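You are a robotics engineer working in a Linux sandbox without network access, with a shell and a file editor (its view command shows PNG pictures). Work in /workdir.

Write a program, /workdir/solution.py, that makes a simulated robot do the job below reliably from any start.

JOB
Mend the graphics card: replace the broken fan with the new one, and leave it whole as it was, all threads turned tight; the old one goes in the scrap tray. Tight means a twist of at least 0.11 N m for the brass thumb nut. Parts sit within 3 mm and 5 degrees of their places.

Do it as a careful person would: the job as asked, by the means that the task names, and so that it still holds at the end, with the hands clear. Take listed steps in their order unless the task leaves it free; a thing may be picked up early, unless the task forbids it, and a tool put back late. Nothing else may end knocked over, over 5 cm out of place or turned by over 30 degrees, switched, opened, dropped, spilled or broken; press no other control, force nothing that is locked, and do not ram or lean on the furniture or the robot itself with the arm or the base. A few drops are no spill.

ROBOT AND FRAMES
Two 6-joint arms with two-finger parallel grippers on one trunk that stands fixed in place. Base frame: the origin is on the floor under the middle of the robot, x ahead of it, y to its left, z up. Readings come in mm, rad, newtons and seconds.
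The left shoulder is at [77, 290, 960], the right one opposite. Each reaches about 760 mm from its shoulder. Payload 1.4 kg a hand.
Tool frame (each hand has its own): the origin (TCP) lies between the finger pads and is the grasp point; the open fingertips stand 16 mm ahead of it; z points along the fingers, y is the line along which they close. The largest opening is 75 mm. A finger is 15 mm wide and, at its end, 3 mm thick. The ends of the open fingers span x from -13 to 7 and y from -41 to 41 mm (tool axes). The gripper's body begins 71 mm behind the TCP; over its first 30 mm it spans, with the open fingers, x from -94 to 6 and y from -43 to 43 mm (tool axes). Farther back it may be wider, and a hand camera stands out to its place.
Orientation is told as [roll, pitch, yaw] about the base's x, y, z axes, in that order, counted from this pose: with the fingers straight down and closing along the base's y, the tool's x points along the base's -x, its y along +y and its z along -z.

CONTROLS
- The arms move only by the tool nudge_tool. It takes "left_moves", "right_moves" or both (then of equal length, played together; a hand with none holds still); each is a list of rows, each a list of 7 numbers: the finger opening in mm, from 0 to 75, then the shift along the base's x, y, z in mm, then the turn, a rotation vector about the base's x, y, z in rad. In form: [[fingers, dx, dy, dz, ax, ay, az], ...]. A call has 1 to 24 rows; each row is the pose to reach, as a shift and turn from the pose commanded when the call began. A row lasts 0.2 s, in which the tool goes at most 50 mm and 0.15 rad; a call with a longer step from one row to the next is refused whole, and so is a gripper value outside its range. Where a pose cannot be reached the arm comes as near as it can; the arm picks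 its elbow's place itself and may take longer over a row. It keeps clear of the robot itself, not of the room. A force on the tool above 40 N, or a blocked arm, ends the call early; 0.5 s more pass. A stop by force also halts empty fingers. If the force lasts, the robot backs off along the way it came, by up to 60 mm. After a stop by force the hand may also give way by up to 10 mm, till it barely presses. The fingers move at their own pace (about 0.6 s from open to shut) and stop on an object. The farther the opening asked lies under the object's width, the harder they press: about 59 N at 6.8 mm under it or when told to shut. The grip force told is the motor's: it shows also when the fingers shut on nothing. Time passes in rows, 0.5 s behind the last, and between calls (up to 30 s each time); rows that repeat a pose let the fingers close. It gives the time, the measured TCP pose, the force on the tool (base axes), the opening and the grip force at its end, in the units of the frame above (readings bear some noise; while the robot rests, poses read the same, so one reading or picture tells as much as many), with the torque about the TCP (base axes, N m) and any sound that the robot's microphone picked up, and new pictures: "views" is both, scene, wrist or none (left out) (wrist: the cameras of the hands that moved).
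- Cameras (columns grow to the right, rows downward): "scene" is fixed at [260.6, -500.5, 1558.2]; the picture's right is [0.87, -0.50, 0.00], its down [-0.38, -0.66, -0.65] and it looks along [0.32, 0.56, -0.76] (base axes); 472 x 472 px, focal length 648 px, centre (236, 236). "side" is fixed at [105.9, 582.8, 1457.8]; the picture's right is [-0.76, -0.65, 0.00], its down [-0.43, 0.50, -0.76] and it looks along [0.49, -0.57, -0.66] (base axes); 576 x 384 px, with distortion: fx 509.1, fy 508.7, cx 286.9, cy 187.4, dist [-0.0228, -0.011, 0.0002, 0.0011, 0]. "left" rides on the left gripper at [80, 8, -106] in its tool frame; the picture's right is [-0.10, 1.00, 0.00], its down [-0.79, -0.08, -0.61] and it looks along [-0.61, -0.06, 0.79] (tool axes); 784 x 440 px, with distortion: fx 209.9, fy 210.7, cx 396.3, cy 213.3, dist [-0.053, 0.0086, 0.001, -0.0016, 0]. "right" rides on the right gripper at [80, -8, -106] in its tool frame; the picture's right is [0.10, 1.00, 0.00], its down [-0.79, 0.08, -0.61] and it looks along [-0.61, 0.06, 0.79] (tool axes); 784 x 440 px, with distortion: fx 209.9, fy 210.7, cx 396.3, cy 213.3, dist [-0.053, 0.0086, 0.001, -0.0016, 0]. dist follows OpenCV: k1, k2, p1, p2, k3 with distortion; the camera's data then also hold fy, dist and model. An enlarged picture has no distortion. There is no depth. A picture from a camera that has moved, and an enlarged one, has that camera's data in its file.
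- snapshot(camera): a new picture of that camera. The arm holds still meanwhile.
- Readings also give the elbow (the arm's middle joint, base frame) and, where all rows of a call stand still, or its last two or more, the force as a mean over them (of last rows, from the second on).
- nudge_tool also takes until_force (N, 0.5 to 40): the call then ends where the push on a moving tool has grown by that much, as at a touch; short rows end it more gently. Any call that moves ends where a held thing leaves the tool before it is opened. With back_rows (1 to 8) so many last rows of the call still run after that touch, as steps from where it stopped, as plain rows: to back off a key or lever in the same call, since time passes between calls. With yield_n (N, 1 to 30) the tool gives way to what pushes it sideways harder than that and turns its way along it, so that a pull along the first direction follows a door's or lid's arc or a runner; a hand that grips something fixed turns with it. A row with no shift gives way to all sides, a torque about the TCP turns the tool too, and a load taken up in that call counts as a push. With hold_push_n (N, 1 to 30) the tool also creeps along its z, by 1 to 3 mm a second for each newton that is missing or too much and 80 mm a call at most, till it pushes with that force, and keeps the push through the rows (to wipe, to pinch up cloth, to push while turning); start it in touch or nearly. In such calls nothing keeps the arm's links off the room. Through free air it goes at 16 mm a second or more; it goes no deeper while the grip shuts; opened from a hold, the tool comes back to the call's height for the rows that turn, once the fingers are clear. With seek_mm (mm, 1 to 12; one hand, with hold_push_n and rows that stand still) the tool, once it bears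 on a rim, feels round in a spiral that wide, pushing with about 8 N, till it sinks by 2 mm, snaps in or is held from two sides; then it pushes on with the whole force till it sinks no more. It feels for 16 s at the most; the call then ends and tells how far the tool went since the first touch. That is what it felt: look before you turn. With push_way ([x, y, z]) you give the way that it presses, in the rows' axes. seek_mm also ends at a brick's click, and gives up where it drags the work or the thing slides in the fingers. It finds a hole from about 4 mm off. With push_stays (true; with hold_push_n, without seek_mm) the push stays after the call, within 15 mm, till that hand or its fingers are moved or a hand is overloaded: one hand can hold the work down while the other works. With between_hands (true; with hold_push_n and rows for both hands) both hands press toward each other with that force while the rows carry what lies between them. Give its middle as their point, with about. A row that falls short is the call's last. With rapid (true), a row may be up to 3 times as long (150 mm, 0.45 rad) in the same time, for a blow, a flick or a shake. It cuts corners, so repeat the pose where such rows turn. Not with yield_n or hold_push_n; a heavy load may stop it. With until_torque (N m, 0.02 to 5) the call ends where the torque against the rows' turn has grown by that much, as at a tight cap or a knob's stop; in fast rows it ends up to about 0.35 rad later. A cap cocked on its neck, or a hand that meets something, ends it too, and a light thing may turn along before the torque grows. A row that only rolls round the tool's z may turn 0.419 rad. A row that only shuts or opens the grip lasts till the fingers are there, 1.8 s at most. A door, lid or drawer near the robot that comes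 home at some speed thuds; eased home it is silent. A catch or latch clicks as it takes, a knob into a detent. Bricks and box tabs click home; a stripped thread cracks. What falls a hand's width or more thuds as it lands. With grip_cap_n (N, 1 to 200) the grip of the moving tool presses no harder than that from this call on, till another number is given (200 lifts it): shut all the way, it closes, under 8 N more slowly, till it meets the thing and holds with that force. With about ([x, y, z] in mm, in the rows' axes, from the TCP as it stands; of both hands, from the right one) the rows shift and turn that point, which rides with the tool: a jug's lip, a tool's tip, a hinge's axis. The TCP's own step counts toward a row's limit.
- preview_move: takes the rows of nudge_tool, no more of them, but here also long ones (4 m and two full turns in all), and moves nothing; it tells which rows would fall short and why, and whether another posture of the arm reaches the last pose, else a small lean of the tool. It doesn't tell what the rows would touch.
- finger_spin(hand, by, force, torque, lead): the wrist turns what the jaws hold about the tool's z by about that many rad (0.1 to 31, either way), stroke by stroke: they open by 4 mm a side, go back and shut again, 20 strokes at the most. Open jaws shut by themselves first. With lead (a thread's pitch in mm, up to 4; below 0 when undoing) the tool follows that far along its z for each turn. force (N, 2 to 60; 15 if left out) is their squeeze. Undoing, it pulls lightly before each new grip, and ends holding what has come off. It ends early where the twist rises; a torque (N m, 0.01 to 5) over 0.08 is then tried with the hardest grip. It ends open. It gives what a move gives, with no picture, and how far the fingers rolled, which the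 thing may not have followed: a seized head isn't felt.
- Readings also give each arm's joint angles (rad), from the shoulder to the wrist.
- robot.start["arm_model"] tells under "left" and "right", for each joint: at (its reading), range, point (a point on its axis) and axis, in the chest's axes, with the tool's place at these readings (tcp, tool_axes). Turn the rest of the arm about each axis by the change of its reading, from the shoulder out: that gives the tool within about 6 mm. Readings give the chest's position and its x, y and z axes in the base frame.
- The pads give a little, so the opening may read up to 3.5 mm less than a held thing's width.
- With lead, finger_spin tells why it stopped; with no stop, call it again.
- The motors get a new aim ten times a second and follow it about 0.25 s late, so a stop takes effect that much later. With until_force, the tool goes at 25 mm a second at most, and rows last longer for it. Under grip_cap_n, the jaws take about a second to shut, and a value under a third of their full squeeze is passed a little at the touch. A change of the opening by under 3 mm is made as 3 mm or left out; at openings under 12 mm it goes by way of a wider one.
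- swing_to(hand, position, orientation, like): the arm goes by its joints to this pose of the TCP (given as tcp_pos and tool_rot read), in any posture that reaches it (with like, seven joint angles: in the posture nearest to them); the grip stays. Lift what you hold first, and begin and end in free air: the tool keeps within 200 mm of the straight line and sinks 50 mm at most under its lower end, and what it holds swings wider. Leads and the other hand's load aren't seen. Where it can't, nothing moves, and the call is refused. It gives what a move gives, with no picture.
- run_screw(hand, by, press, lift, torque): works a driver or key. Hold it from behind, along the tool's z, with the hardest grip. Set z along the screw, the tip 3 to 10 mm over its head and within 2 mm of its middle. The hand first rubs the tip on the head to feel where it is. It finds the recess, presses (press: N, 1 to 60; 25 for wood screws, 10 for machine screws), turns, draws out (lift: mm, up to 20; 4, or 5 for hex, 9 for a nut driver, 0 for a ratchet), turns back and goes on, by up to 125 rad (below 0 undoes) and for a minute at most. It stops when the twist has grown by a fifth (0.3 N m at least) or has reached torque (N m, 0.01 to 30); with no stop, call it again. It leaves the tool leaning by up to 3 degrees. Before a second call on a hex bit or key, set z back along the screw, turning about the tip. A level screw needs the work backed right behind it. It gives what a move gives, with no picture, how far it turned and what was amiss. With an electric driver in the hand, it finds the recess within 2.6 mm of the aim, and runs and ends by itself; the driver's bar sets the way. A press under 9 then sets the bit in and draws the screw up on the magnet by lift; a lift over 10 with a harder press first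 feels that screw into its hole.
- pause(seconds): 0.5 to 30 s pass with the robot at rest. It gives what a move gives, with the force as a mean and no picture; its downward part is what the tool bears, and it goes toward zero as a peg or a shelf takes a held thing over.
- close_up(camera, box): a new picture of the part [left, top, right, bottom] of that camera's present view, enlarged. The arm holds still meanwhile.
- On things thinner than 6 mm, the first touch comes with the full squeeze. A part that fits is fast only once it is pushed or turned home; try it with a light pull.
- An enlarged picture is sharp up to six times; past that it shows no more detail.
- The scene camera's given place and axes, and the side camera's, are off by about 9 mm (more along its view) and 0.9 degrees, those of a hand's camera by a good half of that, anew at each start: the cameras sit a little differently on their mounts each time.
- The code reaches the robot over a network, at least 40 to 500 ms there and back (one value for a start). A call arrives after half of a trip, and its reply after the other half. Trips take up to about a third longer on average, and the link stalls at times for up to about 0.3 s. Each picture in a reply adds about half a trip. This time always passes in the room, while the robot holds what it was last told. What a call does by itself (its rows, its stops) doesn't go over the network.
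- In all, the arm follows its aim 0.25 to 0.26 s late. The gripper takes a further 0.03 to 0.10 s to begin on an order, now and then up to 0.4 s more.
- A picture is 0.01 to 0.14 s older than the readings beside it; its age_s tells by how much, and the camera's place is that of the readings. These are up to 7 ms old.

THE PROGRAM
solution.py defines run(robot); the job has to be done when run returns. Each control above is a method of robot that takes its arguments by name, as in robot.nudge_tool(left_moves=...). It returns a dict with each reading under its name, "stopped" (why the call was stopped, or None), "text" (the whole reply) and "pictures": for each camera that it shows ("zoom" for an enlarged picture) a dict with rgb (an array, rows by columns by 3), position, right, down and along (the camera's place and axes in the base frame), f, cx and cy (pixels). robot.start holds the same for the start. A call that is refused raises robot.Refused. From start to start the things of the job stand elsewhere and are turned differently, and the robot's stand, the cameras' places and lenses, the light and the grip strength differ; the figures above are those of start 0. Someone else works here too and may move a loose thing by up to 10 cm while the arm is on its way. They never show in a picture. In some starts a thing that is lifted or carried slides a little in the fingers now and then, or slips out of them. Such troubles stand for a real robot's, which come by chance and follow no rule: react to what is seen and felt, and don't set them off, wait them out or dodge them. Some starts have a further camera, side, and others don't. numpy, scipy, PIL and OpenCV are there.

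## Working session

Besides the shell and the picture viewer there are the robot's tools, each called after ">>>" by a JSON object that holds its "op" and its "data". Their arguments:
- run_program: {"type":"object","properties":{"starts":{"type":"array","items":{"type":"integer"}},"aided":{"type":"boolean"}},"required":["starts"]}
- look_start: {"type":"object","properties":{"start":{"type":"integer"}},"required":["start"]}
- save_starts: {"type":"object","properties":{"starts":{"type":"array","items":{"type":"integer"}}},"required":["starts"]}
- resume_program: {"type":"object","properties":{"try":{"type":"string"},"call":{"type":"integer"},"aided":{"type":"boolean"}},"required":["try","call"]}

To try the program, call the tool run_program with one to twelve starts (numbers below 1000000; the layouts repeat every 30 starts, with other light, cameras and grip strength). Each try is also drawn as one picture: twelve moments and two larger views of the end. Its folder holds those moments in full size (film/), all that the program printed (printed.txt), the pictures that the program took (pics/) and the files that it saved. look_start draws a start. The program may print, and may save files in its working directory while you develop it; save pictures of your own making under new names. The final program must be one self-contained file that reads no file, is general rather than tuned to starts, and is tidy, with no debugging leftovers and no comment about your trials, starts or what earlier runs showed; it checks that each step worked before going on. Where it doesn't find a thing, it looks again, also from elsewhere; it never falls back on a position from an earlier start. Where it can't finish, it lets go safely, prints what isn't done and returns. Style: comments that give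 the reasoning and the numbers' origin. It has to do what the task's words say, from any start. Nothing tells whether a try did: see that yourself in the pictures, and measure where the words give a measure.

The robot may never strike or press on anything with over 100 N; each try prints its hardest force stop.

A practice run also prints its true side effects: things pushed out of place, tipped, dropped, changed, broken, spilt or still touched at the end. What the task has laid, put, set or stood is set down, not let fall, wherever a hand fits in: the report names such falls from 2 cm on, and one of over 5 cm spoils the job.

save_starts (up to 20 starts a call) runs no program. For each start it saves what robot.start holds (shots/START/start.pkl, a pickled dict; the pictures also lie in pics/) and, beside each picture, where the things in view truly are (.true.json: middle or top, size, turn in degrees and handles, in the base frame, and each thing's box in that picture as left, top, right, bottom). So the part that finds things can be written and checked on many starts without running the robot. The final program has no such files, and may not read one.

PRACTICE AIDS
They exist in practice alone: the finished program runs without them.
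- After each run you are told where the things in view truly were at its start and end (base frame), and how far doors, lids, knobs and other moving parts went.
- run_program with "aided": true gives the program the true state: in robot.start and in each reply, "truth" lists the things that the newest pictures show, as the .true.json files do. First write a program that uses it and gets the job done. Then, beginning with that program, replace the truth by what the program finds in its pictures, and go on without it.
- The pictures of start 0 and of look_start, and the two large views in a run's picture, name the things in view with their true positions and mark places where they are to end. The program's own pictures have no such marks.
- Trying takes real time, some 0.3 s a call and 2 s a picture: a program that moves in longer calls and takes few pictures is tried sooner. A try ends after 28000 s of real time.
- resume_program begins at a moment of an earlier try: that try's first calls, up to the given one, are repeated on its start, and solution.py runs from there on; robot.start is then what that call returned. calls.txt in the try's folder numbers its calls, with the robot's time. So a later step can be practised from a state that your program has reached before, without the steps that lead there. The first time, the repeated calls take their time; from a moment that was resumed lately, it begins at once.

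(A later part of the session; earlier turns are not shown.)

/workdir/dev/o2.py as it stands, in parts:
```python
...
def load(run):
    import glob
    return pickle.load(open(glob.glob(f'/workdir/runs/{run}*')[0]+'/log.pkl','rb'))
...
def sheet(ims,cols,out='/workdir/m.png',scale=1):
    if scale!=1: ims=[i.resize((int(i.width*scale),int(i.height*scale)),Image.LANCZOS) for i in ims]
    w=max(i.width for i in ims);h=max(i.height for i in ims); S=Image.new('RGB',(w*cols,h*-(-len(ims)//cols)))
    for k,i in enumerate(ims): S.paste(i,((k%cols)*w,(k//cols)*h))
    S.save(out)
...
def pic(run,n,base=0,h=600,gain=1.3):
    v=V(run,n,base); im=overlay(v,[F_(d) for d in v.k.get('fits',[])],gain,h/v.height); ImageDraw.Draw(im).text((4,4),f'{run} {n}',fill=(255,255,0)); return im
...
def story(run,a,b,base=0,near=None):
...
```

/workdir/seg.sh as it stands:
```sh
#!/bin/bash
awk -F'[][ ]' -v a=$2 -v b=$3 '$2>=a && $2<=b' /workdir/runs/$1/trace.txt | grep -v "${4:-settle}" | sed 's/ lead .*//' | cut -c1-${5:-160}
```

```bash
cd /workdir && ./seg.sh 022_start61 222 332 "settle\|travelled" 135 | head -90; cat > t.py <<'E'
exec(open('dev/o2.py').read())
sheet([pic('022_start61',n,h=420) for n in (243,245,263,288)],2)
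E
python3 t.py
```

```text
[223 433.8]      fit new fan span 4.5 n 94/112 0.84  [ 0.1 -0.  -0.1  0.1 -0.3  0. ] 0.0s
[223 433.8]      fit card span 7.5 n 222/260 0.85  [ 0.  -0.3 -0.9  0.   0.2 -0.1] 0.1s
[223 433.8]    on card new fan [   0.3   -0.3    0.7    0.4   -1.1 -180. ] truth@223 [306, 278, 764, 69, 1]
[223 433.8]   let_go [301.2 278.9 768.8  68.5   0.7] F [-1.2, 1.1, 9.4] T [0.09, -0.18, 0.03] gap 49.0
[226 437.8]      fit new fan span 7.5 n 91/93 0.98  [ 0.5  0.1  1.2  0.3 -0.4 -0. ] 0.1s
[226 437.8]      fit card span 7.5 n 311/320 0.97  [ 0.2  0.5  0.9 -0.1 -0.  -0. ] 0.1s
[226 437.8]    on card new fan [ 0.3 -0.4  0.2  0.4 -0.2  0. ] truth@226 [306, 278, 764, 69, 0]
[226 437.8] CHECKPOINT fit the shroud
[226 437.8]   pick left shroud lean 0 roll 1.25 stretch 0.687 strain 6
[228 443.0]      fit shroud span 7.5 n 322/324 0.99  [-0.2  1.7 -0.5  0.5  0.   0. ] 0.2s
[228 443.0]    saw shroud [ 416.9  279.4  758.6 -111.5    0.5] learnt truth@228 [420, 280, 749, -111, 0]
[230 445.3]      fit shroud span 7.5 n 54/324 0.17 FAIL [ 6.2 -5.1  0.8  1.7 -0.9  0.2] 0.2s
[231 445.3]      fit shroud span 33 n 174/300 0.58  [-44.   -5.1  -0.1  -0.   -0.1   0.3] 1.1s
[231 445.3]    saw shroud [ 428.3  322.2  758.6 -111.3    0.5] learnt truth@231 [451, 374, 749, -111, 0]
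[231 445.3] TROUBLE the shroud has moved
[232 449.4]   pick left shroud lean 0 roll 1.14 stretch 0.717 strain 6
[234 451.7]      fit shroud span 7.5 n 162/324 0.50  [ 0.6  0.1  0.2  0.1  0.1 -0.3] 0.2s
[234 451.7]    saw shroud [ 428.2  321.6  758.8 -111.5    0.6] learnt truth@234 [451, 374, 749, -111, 0]
[236 454.1]      fit shroud span 7.5 n 162/324 0.50  [ 0.7 -0.6  0.3 -0.  -0.  -0.1] 0.2s
[236 454.1]    saw shroud [ 427.5  321.2  759.1 -111.6    0.6] learnt truth@236 [451, 374, 749, -111, 0]
[238 456.6]      fit shroud span 7.5 n 172/324 0.53  [-0.8 -0.7 -0.2 -0.3  0.3  0.1] 0.2s
[238 456.6]    saw shroud [ 427.2  322.1  758.9 -111.5    0.4] learnt truth@238 [451, 374, 749, -111, 0]
[241 462.6]   picked [ 425.8  321.8  782.1 -111.5    0.1] F [0.4, 0.0, -3.3] T [-0.05, -0.06, 0.01] gap 58.1
[243 466.8]      fit shroud span 4.5 n 132/280 0.47  [-0.5  0.4 -0.7  1.4  0.8  0.7] 0.0s
[243 466.8]      fit card span 7.5 n 94/143 0.66  [-0.2 -1.1 -0.5  0.4 -0.  -0.1] 0.1s
[243 466.8]    on card shroud [-0.2 -0.  24.9  0.7  0.4  0.4] truth@243 [335, 356, 788, -112, 1]
[245 468.6]      fit shroud span 4.5 n 114/282 0.40 FAIL [-0.4 -0.2 -0.7 -1.   0.8 -0.1] 0.1s
[245 468.6]      fit shroud span 15 n 110/279 0.39 FAIL [ 0.7 -0.7  1.2 -1.1 -0.2 -0.9] 0.3s
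[246 468.6]      fit card span 7.5 n 86/126 0.68  [ 0.5  0.7 -0.   0.9 -0.1 -0.2] 0.1s
[246 468.6]    saw card [ 311.7  304.6  771.9 -111.9    1.3] learnt truth@246 [316, 314, 760, -111, 0]
[246 468.6] TROUBLE the shroud is not seen clearly on the card
[247 471.7]   set_down left shroud [ 415.   280.   759.  -111.8    0. ]
[249 474.3]      fit shroud span 4.5 n 87/281 0.31 FAIL [ 0.9 -0.8  1.5 -1.1 -0.3 -1.1] 0.1s
[249 474.3]      fit shroud span 15 n 87/281 0.31 FAIL [ 0.9 -0.8  1.5 -1.1 -0.4 -1.1] 0.2s
[250 477.6]   let_go [ 415.4  281.   758.  -112.     0.4] F [-0.2, -0.8, 6.0] T [0.06, -0.04, 0.06] gap 58.1
[252 481.3]   pick left shroud lean 0 roll 1.24 stretch 0.688 strain 6
[254 483.4]      fit shroud span 7.5 n 161/324 0.50  [ 0.2  0.7  0.8  0.6 -0.2 -1. ] 0.2s
[254 483.4]    saw shroud [ 415.9  280.7  759.7 -112.9    0.6] learnt truth@254 [440, 331, 749, -112, 0]
[256 485.5]      fit shroud span 7.5 n 161/324 0.50  [ 1.7 -1.2 -0.8 -0.1  0.1 -0.1] 0.2s
[256 485.5]    saw shroud [ 414.2  279.7  758.9 -113.     0.4] learnt truth@256 [440, 331, 749, -112, 0]
[258 488.1]      fit shroud span 7.5 n 160/324 0.49  [ 1.  -0.1 -0.1 -0.   0.1 -0.1] 0.1s
[258 488.1]    saw shroud [ 413.9  279.   758.8 -113.1    0.4] learnt truth@258 [440, 331, 749, -112, 0]
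[261 494.0]   picked [ 413.6  278.9  781.8 -113.1    0.2] F [0.0, -0.4, -3.2] T [-0.03, -0.06, 0.0] gap 58.5
[263 497.4]      fit shroud span 4.5 n 125/281 0.44 FAIL [-0.7  1.3  0.6  0.  -0.   0.2] 0.0s
[263 497.4]      fit shroud span 15 n 105/292 0.36 FAIL [ -1.5   1.   -4.  -12.1   7.5  -0.6] 0.1s
[264 497.4]      fit card span 7.5 n 87/125 0.70  [-1.7 -1.   0.1 -0.6  0.3  0.5] 0.1s
[264 497.4]    saw card [ 311.3  306.4  772.  -111.4    0.7] learnt truth@264 [316, 314, 760, -111, 0]
[264 497.4] TROUBLE the shroud is not seen clearly on the card
[265 500.6]   set_down left shroud [ 415.   295.   759.  -112.2    0. ]
[267 503.5]      fit shroud span 4.5 n 95/282 0.34 FAIL [-0.7  1.3  0.7 -0.1  0.1  0.1] 0.1s
[267 503.5]      fit shroud span 15 n 95/282 0.34 FAIL [-0.7  1.3  0.6 -0.1  0.2  0.1] 0.4s
[268 506.8]   let_go [ 416.1  294.1  758.1 -112.3    0.3] F [-3.5, 0.6, 6.9] T [0.1, -0.07, 0.07] gap 58.5
[270 510.5]   pick left shroud lean 0 roll 1.2 stretch 0.692 strain 6
[272 512.5]      fit shroud span 7.5 n 165/324 0.51  [-1.   2.2  0.8  0.5  0.1  0.3] 0.2s
[272 512.5]    saw shroud [ 418.2  294.1  759.6 -112.     0.5] learnt truth@272 [442, 346, 749, -111, 0]
[274 514.9]      fit shroud span 7.5 n 163/324 0.50  [ 0.  -0.3 -0.7  0.  -0.  -0.2] 0.2s
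[274 514.9]    saw shroud [ 417.9  294.2  759.  -112.2    0.5] learnt truth@274 [442, 346, 749, -111, 0]
[276 517.4]      fit shroud span 7.5 n 170/324 0.52  [ 0.  -1.6 -0.5 -0.1  0.1  0.3] 0.1s
[276 517.4]    saw shroud [ 416.6  294.7  758.6 -111.9    0.3] learnt truth@276 [442, 346, 749, -111, 0]
[284 527.7]   picked [ 415.5  294.3  781.2 -111.9    0.1] F [-0.6, -0.7, -3.8] T [0.0, -0.09, -0.03] gap 58.1
[286 531.3]      fit shroud span 4.5 n 136/283 0.48  [-1.1  0.7 -0.3  0.2  0.9  0.3] 0.1s
[286 531.3]      fit card span 7.5 n 97/143 0.68  [ 0.8 -0.2  0.1  0.2 -0.1 -0. ] 0.2s
[286 531.3]    on card shroud [ 0.4 -2.8 25.   0.4  0.8  0.2] truth@286 [333, 357, 789, -111, 0]
[288 533.1]      fit shroud span 4.5 n 120/283 0.42 FAIL [-0.6 -0.5 -1.2 -0.4  1.6 -0.6] 0.1s
[288 533.1]      fit shroud span 15 n 99/289 0.34 FAIL [-5.  -0.3 -7.4  1.4  4.   0.5] 0.2s
[289 533.1]      fit card span 7.5 n 80/110 0.73  [ 0.1  1.2 -0.   0.9 -0.  -0.1] 0.1s
[289 533.1]    saw card [ 311.9  305.1  772.  -111.6    1.1] learnt truth@289 [316, 314, 760, -111, 0]
[289 533.1] TROUBLE the shroud is not seen clearly on the card
[290 536.3]   set_down left shroud [ 415.   280.   759.  -111.7    0. ]
[292 538.9]      fit shroud span 4.5 n 90/281 0.32 FAIL [ 0.9 -0.4  1.2 -0.4  0.1 -0.6] 0.0s
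[292 538.9]      fit shroud span 15 n 89/281 0.32 FAIL [ 0.8 -0.3  1.2 -0.4  0.1 -0.5] 0.1s
[293 542.3]   let_go [ 416.9  279.9  757.3 -111.9    0.5] F [-0.4, -0.6, 4.6] T [0.16, -0.13, 0.07] gap 58.1
[295 546.0]   pick left shroud lean 0 roll 1.24 stretch 0.691 strain 6
[297 548.0]      fit shroud span 7.5 n 165/324 0.51  [ 3.   2.2  0.9  0.5 -0.  -0.4] 0.2s
[297 548.0]    saw shroud [ 417.6  276.6  759.7 -112.3    0.4] learnt truth@297 [442, 329, 749, -112, 0]
[299 550.4]      fit shroud span 7.5 n 166/324 0.51  [ 0.3 -1.3 -1.   0.  -0.2 -0.1] 0.2s
[299 550.4]    saw shroud [ 416.4  276.9  758.8 -112.3    0.5] learnt truth@299 [442, 329, 749, -112, 0]
[301 552.9]      fit shroud span 7.5 n 162/324 0.50  [-0.7 -0.1 -0.1 -0.1  0.2  0.3] 0.1s
[301 552.9]    saw shroud [ 416.5  277.5  758.7 -112.1    0.3] learnt truth@301 [442, 329, 749, -112, 0]
[304 558.3]   picked [ 416.3  277.3  781.7 -112.1    0.2] F [1.5, -0.2, -3.8] T [-0.07, -0.06, -0.02] gap 58.1
[306 561.8]      fit shroud span 4.5 n 95/280 0.34 FAIL [-4.8 -0.   0.2  5.1  0.5  0.2] 0.0s
[306 561.8]      fit shroud span 15 n 100/287 0.35 FAIL [-4.1 -0.4 -5.5 -1.4  5.7 -0.8] 0.1s
[307 561.8]      fit card span 7.5 n 91/139 0.65  [-0.1 -0.9 -0.1 -0.8  0.1  0. ] 0.1s
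[307 561.8]    saw card [ 311.1  305.6  771.9 -111.5    0.3] learnt truth@307 [316, 314, 760, -111, 0]
[307 561.8] TROUBLE the shroud is not seen clearly on the card
[308 564.9]   set_down left shroud [ 415.   295.   759.  -111.8    0. ]
[310 567.7]      fit shroud span 4.5 n 90/279 0.32 FAIL [ 0.2  0.5  1.   0.   0.  -0.1] 0.1s
[310 567.7]      fit shroud span 15 n 90/279 0.32 FAIL [ 0.2  0.5  1.   0.   0.  -0.1] 0.2s
[311 571.1]   let_go [ 416.   294.5  758.  -111.9    0.4] F [-0.5, 0.0, 4.4] T [0.24, 0.04, 0.05] gap 58.1
[313 575.2]   pick left shroud lean 0 roll 1.2 stretch 0.691 strain 6
```

```bash
cd /workdir && cat > t.py <<'E'
exec(open('dev/o2.py').read())
rows=[]
for r in sorted(glob.glob('runs/02[0-2]_*')):
    r=r.split('/')[1]; L=load(r)
    for i,(n,k,o) in enumerate(L):
        for d in k.get('fits',[]):
            if d['name'] in('shroud','card'):
                sh=d['agreed'].sum()/max(1,d['shown'].sum())
                if sh<.4: continue
                h=[(d['agreed'][m].sum(),d['shown'][m].sum()) for m in (d['edges'][:,0]<0,d['edges'][:,0]>=0)]
                rows.append((d['name'],r[2:],i+1,round(sh,2),[(int(a),int(b)) for a,b in h],min(a/max(b,1) if b>25 else 1 for a,b in h),d['fitted'][0]))
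for nm in('shroud','card'):
    R=sorted([x for x in rows if x[0]==nm],key=lambda x:x[5]); print(nm,len(R), np.percentile([x[3] for x in R],[1,5,25,50]))
    for x in [x for x in R if not(nm=='shroud' and x[1]=='2_start61' and x[2]>230)][:14]: print('  ',x[1:5],round(x[5],2),x[6])
    if nm=='shroud': print('alias',[round(x[5],2) for x in R if x[1]=='2_start61' and x[2]>230])
E
python3 t.py | sed 's/np.float64//g'; ./seg.sh 022_start70 322 345 "settle\|travelled" 135
```

```text
shroud 181 [0.44 0.5  0.83 0.92]
   ('0_start0', 244, (0.51), [(127, 146), (23, 150)]) 0.15 False
   ('0_start21', 177, (0.78), [(145, 148), (76, 135)]) 0.56 False
   ('0_start14', 224, (0.79), [(120, 123), (79, 130)]) 0.61 False
   ('0_start14', 226, (0.82), [(122, 123), (84, 129)]) 0.65 False
   ('2_start64', 203, (0.75), [(124, 148), (87, 132)]) 0.66 False
   ('0_start0', 262, (0.83), [(145, 152), (88, 130)]) 0.68 False
   ('0_start14', 229, (0.82), [(119, 123), (87, 128)]) 0.68 False
   ('1_start3', 152, (0.8), [(135, 148), (90, 132)]) 0.68 False
   ('2_start61', 164, (0.84), [(90, 132), (144, 148)]) 0.68 False
   ('0_start14', 232, (0.82), [(118, 123), (89, 130)]) 0.68 False
   ('1_start7', 176, (0.82), [(119, 123), (89, 130)]) 0.68 False
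   ('2_start70', 322, (0.81), [(133, 147), (92, 132)]) 0.7 False
   ('2_start70', 324, (0.81), [(134, 147), (91, 130)]) 0.7 False
   ('0_start0', 268, (0.85), [(146, 151), (90, 128)]) 0.7 False
alias [(0.14), (0.15), (0.15), (0.15), (0.15), (0.15), (0.15), (0.15), (0.15), (0.15), (0.16), (0.16), (0.16), (0.16), (0.16), (0.17), (0.17), (0.19), (0.22), (0.22), (0.24), (0.24), (0.28), (0.28)]
card 1554 [0.64 0.7  0.85 0.91]
   ('2_start66', 222, (0.44), [(26, 208), (146, 186)]) 0.12 True
   ('2_start66', 196, (0.5), [(18, 123), (118, 148)]) 0.15 True
   ('2_start66', 191, (0.51), [(20, 126), (119, 147)]) 0.16 True
   ('2_start66', 220, (0.49), [(35, 215), (167, 194)]) 0.16 True
   ('2_start66', 218, (0.48), [(39, 230), (168, 204)]) 0.17 True
   ('2_start66', 182, (0.59), [(22, 117), (123, 128)]) 0.19 True
   ('2_start66', 186, (0.51), [(27, 142), (121, 147)]) 0.19 True
   ('2_start66', 194, (0.52), [(29, 144), (121, 147)]) 0.2 True
   ('2_start70', 345, (0.61), [(88, 113), (17, 59)]) 0.29 False
   ('0_start3', 293, (0.67), [(98, 111), (18, 62)]) 0.29 False
   ('1_start7', 338, (0.64), [(86, 106), (19, 59)]) 0.32 False
   ('2_start70', 312, (0.66), [(94, 114), (20, 60)]) 0.33 False
   ('2_start69', 270, (0.66), [(91, 108), (21, 61)]) 0.34 False
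   ('2_start70', 314, (0.64), [(84, 105), (20, 58)]) 0.34 False
[322 568.2]      fit shroud span 4.5 n 225/279 0.81  [ 0.  -0.   0.   0.3  0.   0. ] 0.1s
[322 568.2]      fit card span 7.5 n 104/159 0.65  [-0.1  0.2  0.8 -0.6 -0.3  0. ] 0.1s
[322 568.2]    on card shroud [ 0.7  1.5 12.7  0.7  0.2  0. ] truth@322 [437, 94, 776, -112, 0]
[324 569.2]      fit shroud span 4.5 n 225/277 0.81  [-0.   0.  -0.1 -0.3  0.  -0. ] 0.0s
[324 569.2]      fit card span 7.5 n 103/155 0.66  [ 0.   0.  -0.3 -0.7 -0.3  0. ] 0.1s
[324 569.2]    on card shroud [ 0.6  1.3 12.8  0.5  0.2  0. ] truth@324 [437, 94, 776, -112, 1]
[325 571.4]    dip [-1.7  1.2 -3.8  0.3  0.5 -0. ] slant [ 0.39 -0.27]
[327 574.4]      fit shroud span 4.5 n 247/278 0.89  [-0.   0.  -0.  -0.1 -0.  -0. ] 0.0s
[327 574.4]      fit card span 7.5 n 108/117 0.92  [-0.7  0.2 -1.  -0.6 -0.5  0.1] 0.1s
[327 574.4]    on card shroud [ 0.7 -0.3 -0.2  0.1  0.2 -0.2] truth@327 [436, 94, 763, -112, 1]
[327 574.4]   let_go [ 436.7   86.5  772.1 -113.2    0.6] F [0.6, -1.9, 3.5] T [0.14, -0.06, 0.07] gap 58.3
[330 578.2]      fit shroud span 7.5 n 312/324 0.96  [ 0.6 -1.   1.1  0.7  0.4 -0.2] 0.0s
[330 578.2]      fit card span 7.5 n 70/219 0.32 FAIL [-4.9 -1.9 11.8  5.5  4.  -1.3] 0.1s
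[331 578.2]      fit card span 7.5 n 363/435 0.83  [ 0.6 -1.   1.   0.4  0.3 -0.2] 0.1s
[331 578.2]    saw card [ 436.1   87.   773.  -113.1    0.2] learnt truth@331 [436, 94, 763, -112, 0]
[331 578.2] TROUBLE the shroud is not seen clearly on the card
[332 581.6]   pick left shroud lean 0 roll -1.46 stretch 0.82 strain 9
[334 584.2]      fit shroud span 7.5 n 308/324 0.95  [ 0.5 -0.  -0.5  0.3  0.1 -0.1] 0.1s
[334 584.2]    saw shroud [ 435.9   86.6  772.5 -113.2    0.1]  truth@334 [436, 94, 763, -112, 0]
[336 586.2]      fit shroud span 7.5 n 315/324 0.97  [-0.8  0.1 -0.5 -0.1 -0.1  0.2] 0.1s
[336 586.2]    saw shroud [ 436.3   87.3  772.  -113.1    0.2]  truth@336 [436, 94, 763, -112, 0]
[338 588.5]      fit shroud span 7.5 n 292/324 0.90  [-0.3 -0.1 -0.1  0.1  0.  -0. ] 0.2s
[338 588.5]    saw shroud [ 436.3   87.6  771.9 -113.1    0.2]  truth@338 [436, 94, 763, -112, 0]
[343 595.7]   picked [ 434.4   89.   794.2 -113.1    0.3] F [-0.2, 0.1, -3.5] T [0.01, -0.03, -0.04] gap 58.5
[345 598.1]      fit shroud span 4.5 n 236/281 0.84  [ 1.6  1.   0.9  0.3 -0.3  0.1] 0.1s
[345 598.1]      fit card span 7.5 n 105/172 0.61  [ 0.   0.1 -0.7 -0.6 -0.4  0.2] 0.2s
[345 598.1]    on card shroud [ 2.1 -0.7 25.8  0.5 -0.3 -0.1] truth@345 [435, 93, 789, -112, 1]
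```

View /workdir/m.png

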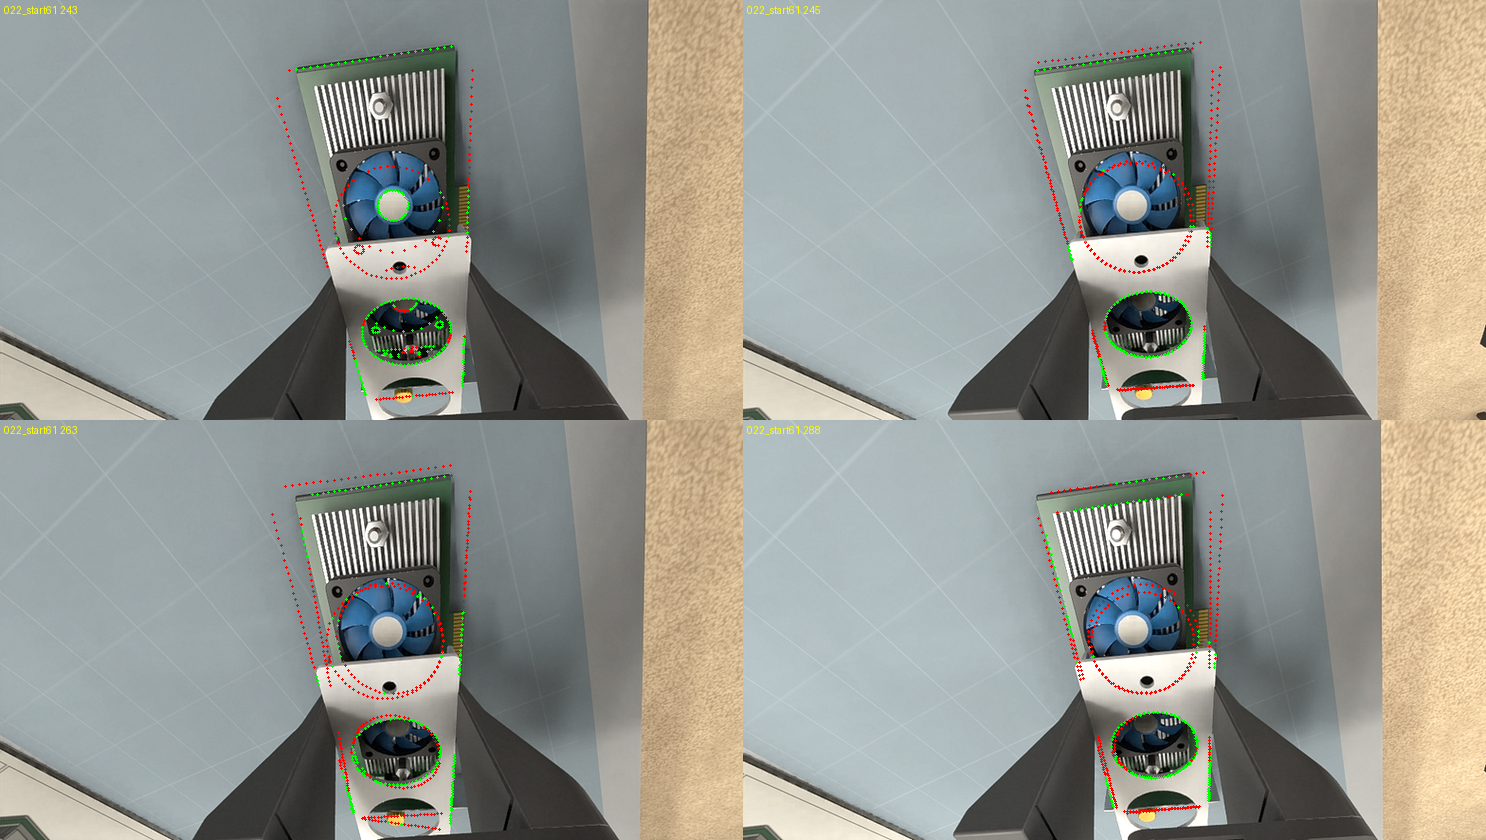

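```bash
cd /workdir && ./seg.sh 022_start71 212 268 "settle\|travelled\|fit " 175 | head -50; cat > t.py <<'E'
exec(open('dev/o2.py').read())
story('022_start68',440,456)
L=load('022_start68'); print(L[449][2]['text'][:600]); print(np.round(L[449][1]['left_moves'],2)[:5])
L=load('022_start71')
for i in range(228,256):
    n,k,o=L[i]; T={t['name']:(t.get('centre'),t.get('yaw'),t.get('tilt')) for t in o.get('truth') or [] if 'centre' in t}
    if n=='nudge_tool': s='right' if 'right_moves' in k else 'left'; print(i+1,s,o[s+'_tcp_pos'],o[s+'_tool_rot'],o[s+'_contact_force'],T.get('scrap tray'),T.get('broken fan'))
E
python3 t.py | cut -c1-200
```

```text
[212 433.2]   picked [ 460.8  300.6  793.1 -106.6    0.6] F [0.0, 0.0, -3.4] T [-0.05, -0.01, -0.02] gap 58.5
[212 433.2]   set_down left shroud [ 430.   475.   759.  -166.6    0. ]
[215 441.9]   let_go [ 431.5  476.1  759.2 -166.3    0.6] F [0.3, 0.9, 5.2] T [0.04, 0.26, -0.06] gap 58.5
[217 445.6] CHECKPOINT put the broken fan in the scrap tray
[217 445.6]   pick left broken fan lean 22 roll 1.38 stretch 0.718 strain 30
[219 449.7]    saw card [ 463.2  303.8  771.9 -106.9    0.4] learnt truth@219 [475, 310, 760, -107, 0]
[221 452.0]    saw card [ 463.1  302.1  772.  -107.3    0.2] learnt truth@221 [475, 310, 760, -107, 0]
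[224 455.0]    saw card [ 462.9  302.2  771.9 -107.1    0.2] learnt truth@224 [475, 310, 760, -107, 0]
[226 460.1]   picked [ 452.   275.9  789.7 -107.1    0.4] F [0.0, 1.5, -4.2] T [-0.03, -0.06, -0.02] gap 48.7
[230 467.0]    saw scrap tray [ 409.9  -88.9  760.  -156.9    0.8]  truth@230 [423, -82, 753, -67, 0]
[230 467.0]   set_down left broken fan [409.9 -89.  748.  120.    0. ]
[233 473.2] TROUBLE something is in the way of the broken fan
[234 475.8]   set_down left broken fan [400.  25. 750. 120.   0.]
[238 484.8]   set_down left broken fan [415.   40.  750.  119.8   0. ]
[241 490.0]   let_go [415.9  37.8 752.1 119.6   0.6] F [0.6, 0.7, 8.4] T [0.08, 0.23, 0.01] gap 48.7
[243 493.6]   pick right broken fan lean 0 roll 1.33 stretch 0.94 strain 15
[248 506.1]    saw broken fan [432.4  49.7 750.2 120.5   0.5] learnt truth@248 [428, 41, 745, 120, 0]
[255 509.5]   scan right broken fan False  truth@255 [447, 133, 745, 126, 0]
[255 509.5] TROUBLE the broken fan is not where it was
[258 515.2]   scan right broken fan False  truth@258 [447, 133, 745, 126, 0]
[264 527.7]   scan left broken fan True [438.3 131.3 750.  125.4   0. ] truth@264 [447, 133, 745, 126, 0]
[264 527.7]   pick left broken fan lean 12 roll -0.54 stretch 0.746 strain 13
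[266 533.3]    saw broken fan [435.6 130.9 751.1 125.5   0.3] learnt truth@266 [447, 133, 745, 126, 0]
[268 535.4]    saw broken fan [434.9 131.  750.5 125.5   0.3] learnt truth@268 [447, 133, 745, 126, 0]
440  3r 908.3 [486.1 281.4 793.8] q7 1.916 gap 14.5 F [-0.6, -0.3, 0.2] Tz -0.02 | nut [485, 280, 782] 55/0 card [431, 257, 760] -154/0  []
441 21r 913.4 [483.8 282.7 790.9] q7 -1.883 gap 14.5 F [4.4, -1.9, -1.0] Tz 0.07 | nut [485, 279, 782] -174/0 card [431, 257, 760] -154/0  []
442 20r 918.4 [480.5 270.2 804.7] q7 1.906 gap 33.1 F [-0.3, 0.0, 9.6] Tz -0.04 | nut [485, 279, 782] -129/0 card [431, 257, 760] -154/0  []
444  1r 920.1 [481.6 272.  804.7] q7 1.911 gap 32.8 F [-11.7, -3.3, 11.9] Tz 0.0 | nut [485, 279, 782] -129/0 card [431, 257, 760] -154/0  []
445  1r 921.1 [482.3 272.8 804.1] q7 1.913 gap 32.5 F [-12.1, -5.8, 18.7] Tz 0.04 | nut [485, 279, 782] -129/0 card [431, 257, 760] -154/0  []
446  1r 922.2 [482.7 274.7 803.8] q7 1.88 gap 32.5 F [-11.0, -6.4, 22.7] Tz 0.11 | nut [485, 279, 782] -125/0 card [431, 257, 760] -154/0  []
447  1r 923.3 [483.1 275.5 803.4] q7 1.876 gap 32.2 F [-6.3, -6.9, 27.2] Tz 0.05 | nut [485, 279, 782] -124/0 card [431, 257, 760] -154/0  []
448  1r 924.3 [483.4 276.2 803. ] q7 1.894 gap 32.2 F [-9.1, -7.7, 30.7] Tz -0.01 | nut [485, 279, 782] -121/0 card [431, 257, 760] -154/0  []
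449  1r 925.8 [494.8 289.2 786.2] q7 1.922 gap 33.6 F [0.7, 0.5, 3.4] Tz 0.03 | nut [486, 279, 782] -116/0 card [432, 257, 760] -154/0 stopped in row 1 (left hand): the force on the tool passed its li
451 12r 930.4 [494.5 285.5 816.7] q7 1.92 gap 49.6 F [-0.1, 0.7, -3.2] Tz 0.03 | nut [486, 280, 782] -116/0 card [432, 257, 760] -154/0  []
452 12r 933.9 [487.8 282.9 820.7] q7 1.915 gap 33.6 F [-0.1, 0.6, 2.4] Tz 0.06 | nut [486, 280, 782] -116/0 card [432, 257, 760] -154/0  []
454  1r 935.6 [487.3 278.9 822.9] q7 1.916 gap 33.6 F [7.5, 0.7, -1.6] Tz -0.02 | nut [486, 280, 782] -116/0 card [432, 257, 760] -154/0  []
455  8r 938.0 [487.7 279.1 794.5] q7 1.916 gap 33.6 F [1.4, 0.2, 2.8] Tz -0.02 | nut [486, 280, 782] -116/0 card [432, 257, 760] -154/0  []
time_s: 926.9
left_tcp_pos: [494.7, 288.1, 786.9]
left_tool_rot: [0.065, 0.023, 2.007]
left_contact_force: [0.0, -0.7, 1.1]
left_wrist_torque: [0.07, -0.04, 0.04]
left_finger_gap: 33.6
left_grip_force: 0.4
left_joint angles: [-0.084, 0.792, 0.0, 1.513, 0.89, 1.527, 1.92]
left_elbow: [267.0, 318.0, 1145.0]
right_tcp_pos: [270.6, -356.3, 950.1]
right_tool_rot: [0.012, -0.023, 0.305]
right_contact_force: [-0.2, 0.1, -0.2]
right_wrist_torque: [-0.03, 0.0, 0.01]
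right_finger_gap: 75.1
right_grip_force: 0.0
right_joint angles: [-0.183, -0.066, 0.0, 2.005, 1.189, 1.55, -0.489]
right_elbow: [62.0, -30Traceback (most recent call last):
  File "/workdir/t.py", line 3, in <module>
    L=load('022_start68'); print(L[449][2]['text'][:600]); print(np.round(L[449][1]['left_moves'],2)[:5])
                                                                          ~~~~~~~~~^^^^^^^^^^^^^^
KeyError: 'left_moves'
```

```bash
cd /workdir && cat > t.py <<'E'
exec(open('dev/o2.py').read())
L=load('022_start68')
print(np.round(L[441][1]['left_moves'],2))
L=load('022_start71')
for i in range(226,243):
    n,k,o=L[i]; T={t['name']:(t.get('centre'),t.get('yaw'),t.get('tilt')) for t in o.get('truth') or [] if 'centre' in t}
    if n=='nudge_tool': s='right' if 'right_moves' in k else 'left'; print(i+1,s,o[s+'_tcp_pos'],o[s+'_tool_rot'],o[s+'_contact_force'],T.get('scrap tray'),T.get('broken fan'))
sheet([pic('022_start71',n,h=420) for n in (230,232,236,240)],2)
E
python3 t.py | cut -c1-200;  ./seg.sh 022_start71 226 242 "settle" 175
```

```text
[[  0.    -3.07  -3.4   -5.72  -0.     0.02   0.01]
 [  0.    -3.07  -3.4   -5.72  -0.     0.02   0.01]
 [ 34.    -3.07  -3.4   -5.72  -0.     0.02   0.01]
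 [ 34.     1.27  -1.16  11.56   0.02  -0.     0.03]
 [ 34.    -6.19  -3.47  -6.58   0.04   0.05   0.35]
 [ 34.    -5.83   3.23  -5.94   0.05   0.05   0.7 ]
 [ 34.    -5.54   2.66  -5.34   0.06   0.06   1.03]
 [ 34.    -5.14   2.1   -4.82   0.08   0.06   1.36]
 [ 34.    -4.65   1.61  -4.42   0.09   0.07   1.7 ]
 [ 34.    -4.12   1.19  -4.17   0.1    0.07   2.03]
 [ 34.     2.63   0.82  10.83   0.05   0.05   2.36]
 [ 34.     2.89   0.61  10.67   0.05   0.06   2.7 ]
 [ 34.     2.94   0.42  10.3    0.05   0.08   3.03]
 [ 34.     2.79   0.25   9.74  -0.05  -0.08  -2.92]
 [ 34.     2.43   0.12   9.02  -0.04  -0.08  -2.59]
 [ 34.     1.58  -7.3    8.14  -0.04  -0.07  -2.27]
 [ 34.    -6.06  -7.73 -13.63  -0.1   -0.05  -2.27]
 [ 34.    -6.13  -7.74 -15.61  -0.1   -0.05  -2.27]
 [ 34.    -6.13  -7.74 -15.61  -0.1   -0.05  -2.27]
 [ 34.    -6.13  -7.74 -15.61  -0.1   -0.05  -2.27]]
227 left [436.1, -69.4, 810.7] [-0.011, -0.433, -0.982] [-8.5, 7.5, 0.6] ([423.0, -82.0, 753.0], -67.0, 0) ([447.0, -67.0, 787.0], 124.0, 1)
228 left [434.2, -77.7, 810.9] [-0.007, -0.431, -1.059] [-6.6, 6.6, 0.7] ([423.0, -82.0, 753.0], -67.0, 0) ([444.0, -75.0, 787.0], 120.0, 1)
231 left [406.0, -87.4, 786.2] [-0.014, -0.417, -1.049] [2.5, -3.0, 1.0] ([423.0, -82.0, 753.0], -67.0, 0) ([416.0, -85.0, 762.0], 120.0, 2)
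233 left [415.5, -87.9, 771.7] [0.002, -0.443, -1.051] [-1.3, 2.0, 7.3] ([423.0, -82.0, 753.0], -67.0, 0) ([424.0, -87.0, 749.0], 120.0, 1)
234 left [414.4, -84.7, 797.8] [0.0, -0.434, -1.049] [-0.4, -0.6, -3.7] ([423.0, -82.0, 753.0], -67.0, 0) ([422.0, -84.0, 772.0], 120.0, 1)
235 left [405.8, 27.0, 792.7] [-0.005, -0.433, -1.052] [2.7, -2.7, 3.8] ([425.0, -55.0, 753.0], -63.0, 0) ([413.0, 26.0, 771.0], 120.0, 0)
237 left [418.1, 15.3, 789.7] [0.012, -0.508, -1.059] [-1.7, 2.2, 14.8] ([430.0, -60.0, 753.0], -63.0, 0) ([427.0, 12.0, 771.0], 120.0, 4)
238 left [416.4, 17.7, 816.4] [0.016, -0.496, -1.059] [-0.7, 0.3, -4.3] ([430.0, -60.0, 753.0], -63.0, 0) ([424.0, 17.0, 793.0], 120.0, 3)
239 left [422.3, 46.2, 794.2] [0.005, -0.429, -1.049] [-2.2, 0.9, 2.0] ([430.0, -60.0, 753.0], -63.0, 0) ([430.0, 45.0, 773.0], 120.0, 1)
241 left [419.4, 40.5, 765.6] [0.005, -0.436, -1.061] [0.6, 0.7, 8.4] ([430.0, -60.0, 753.0], -63.0, 0) ([428.0, 41.0, 745.0], 120.0, 0)
242 left [420.1, 40.9, 767.2] [0.007, -0.438, -1.061] [-1.1, 0.8, 1.0] ([430.0, -60.0, 753.0], -63.0, 0) ([428.0, 41.0, 745.0], 120.0, 0)
243 left [418.9, 42.4, 815.5] [0.005, -0.433, -1.06] [-0.3, 0.4, -4.0] ([430.0, -60.0, 753.0], -63.0, 0) ([428.0, 41.0, 745.0], 120.0, 0)
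[226 460.1]   picked [ 452.   275.9  789.7 -107.1    0.4] F [0.0, 1.5, -4.2] T [-0.03, -0.06, -0.02] gap 48.7
[228 467.0]    travelled left [429. -68. 806.] miss [ 2.4 -0.  -1.6  0.   0.1  0.3]
[229 467.0]      fit scrap tray span 7.5 n 23/93 0.25 FAIL [ 1.3 -3.1 -0.8 -0.8 -0.  -0.3] 0.1s
[230 467.0]      fit scrap tray span 33 n 80/86 0.93  [ -1.1 -27.5  -6.    0.4  -0.7 -89.9] 0.8s
[230 467.0]    saw scrap tray [ 409.9  -88.9  760.  -156.9    0.8]  truth@230 [423, -82, 753, -67, 0]
[230 467.0]   set_down left broken fan [409.9 -89.  748.  120.    0. ]
[231 469.6]    travelled left [403. -78. 790.] miss [ 4.7 -0.6  7.  -0.5 -0.6  0.1]
[232 469.6]      fit broken fan span 4.5 n 76/104 0.73  [ 0.8  0.9  1.5  0.  -0.1 -0. ] 0.0s
[233 473.2] TROUBLE something is in the way of the broken fan
[234 475.8]   set_down left broken fan [400.  25. 750. 120.   0.]
[235 479.1]    travelled left [394.  35. 791.] miss [-0.7  1.7  1.1  0.3 -0.1  0.2]
[236 479.1]      fit broken fan span 4.5 n 79/105 0.75  [-0.  0. -0.  0. -0.  0.] 0.1s
[238 484.8]   set_down left broken fan [415.   40.  750.  119.8   0. ]
[239 486.7]    travelled left [409.  51. 791.] miss [-1.8 -1.6 -0.5  0.   0.1 -0.3]
[240 486.7]      fit broken fan span 4.5 n 80/105 0.76  [ 0.  -0.   0.   0.   0.1 -0. ] 0.1s
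[241 490.0]   let_go [415.9  37.8 752.1 119.6   0.6] F [0.6, 0.7, 8.4] T [0.08, 0.23, 0.01] gap 48.7
```

```bash
cd /workdir && cat > t.py <<'E'
exec(open('dev/o2.py').read())
for r in sorted(glob.glob('runs/022_*')):
    r=r.split('/')[1]; L=load(r); rows=[]
    for i,(n,k,o) in enumerate(L):
        if n=='nudge_tool' and k.get('rapid') and 'left_moves' in k and k['left_moves'][-1][0]==34:
            j=next((j for j in range(i+1,min(len(L),i+14)) if L[j][0]=='nudge_tool' and L[j][1].get('left_moves',[[1]])[-1][0]==0),None)
            if j is None: continue
            p=np.array(o['left_tcp_pos']); d=p-L[j][2]['left_tcp_pos']; prev=next(L[m][2] for m in range(i-1,0,-1) if L[m][0]=='nudge_tool')
            rows.append((i+1,*d,*(np.array(prev['left_tcp_pos'])-p),o['left_contact_force'][2],np.sign(o['left_joint angles'][6]),j-i-2))
    R=np.array(rows)
    for s in(-1,1):
        X=R[R[:,8]==s]
        if len(X): print(r,s,len(X),'mean',X[:,1:4].mean(0),'sd',X[:,1:4].std(0),'max lat',np.hypot(X[:,1],X[:,2]).max().round(1),'settles',X[:,9].mean().round(1))
    print('    big',[(int(x[0]),x[1:4].round().tolist(),x[7]) for x in R if np.hypot(x[1],x[2])>6 or x[7]>5])
E
python3 t.py | sed 's/np.float64//g' | cut -c1-250
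```

```text
022_start61 -1 18 mean [-0.4   1.57 -0.49] sd [0.93 1.48 0.8 ] max lat 3.7 settles 1.0
    big []
022_start62 -1 19 mean [ 0.54  2.57 -2.82] sd [1.7  1.87 2.37] max lat 6.3 settles 2.1
    big [(50, [-3.0, 6.0, -7.0], (4.3)), (51, [-3.0, 6.0, -7.0], (3.9))]
022_start64 -1 27 mean [ 0.39  2.65 -3.83] sd [1.75 1.47 2.29] max lat 6.4 settles 2.0
    big [(64, [-1.0, 6.0, -6.0], (1.3)), (65, [-1.0, 6.0, -6.0], (2.0))]
022_start66 -1 19 mean [ 0.26  0.86 -2.19] sd [1.54 1.81 1.77] max lat 7.3 settles 1.6
    big [(158, [4.0, -6.0, -0.0], (2.2))]
022_start68 -1 18 mean [-0.69  0.62 -1.99] sd [1.1  1.85 1.39] max lat 4.6 settles 1.7
022_start68 1 19 mean [-1.23 -1.38 -1.46] sd [1.21 1.55 1.72] max lat 4.9 settles 1.5
    big []
022_start69 -1 18 mean [ 1.12  2.51 -2.33] sd [1.73 1.53 2.26] max lat 7.8 settles 1.6
022_start69 1 21 mean [-1.49 -0.98 -2.63] sd [1.51 1.46 1.97] max lat 5.6 settles 1.5
    big [(73, [4.0, 6.0, -2.0], (1.1))]
022_start70 -1 25 mean [ 1.04  1.62 -2.61] sd [1.6  1.82 1.93] max lat 7.8 settles 2.8
022_start70 1 24 mean [-1.33 -1.55 -2.55] sd [1.05 1.04 1.6 ] max lat 4.6 settles 2.5
    big [(91, [2.0, 8.0, -3.0], (1.6))]
022_start71 -1 19 mean [-0.1   1.81 -2.2 ] sd [1.14 1.09 1.78] max lat 4.2 settles 1.7
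022_start71 1 20 mean [-1.9  -2.25 -2.06] sd [2.03 1.43 1.29] max lat 8.7 settles 1.6
    big [(508, [-4.0, -5.0, -4.0], (0.9)), (540, [-7.0, -5.0, -2.0], (4.2)), (563, [-7.0, -3.0, -2.0], (5.3))]
```

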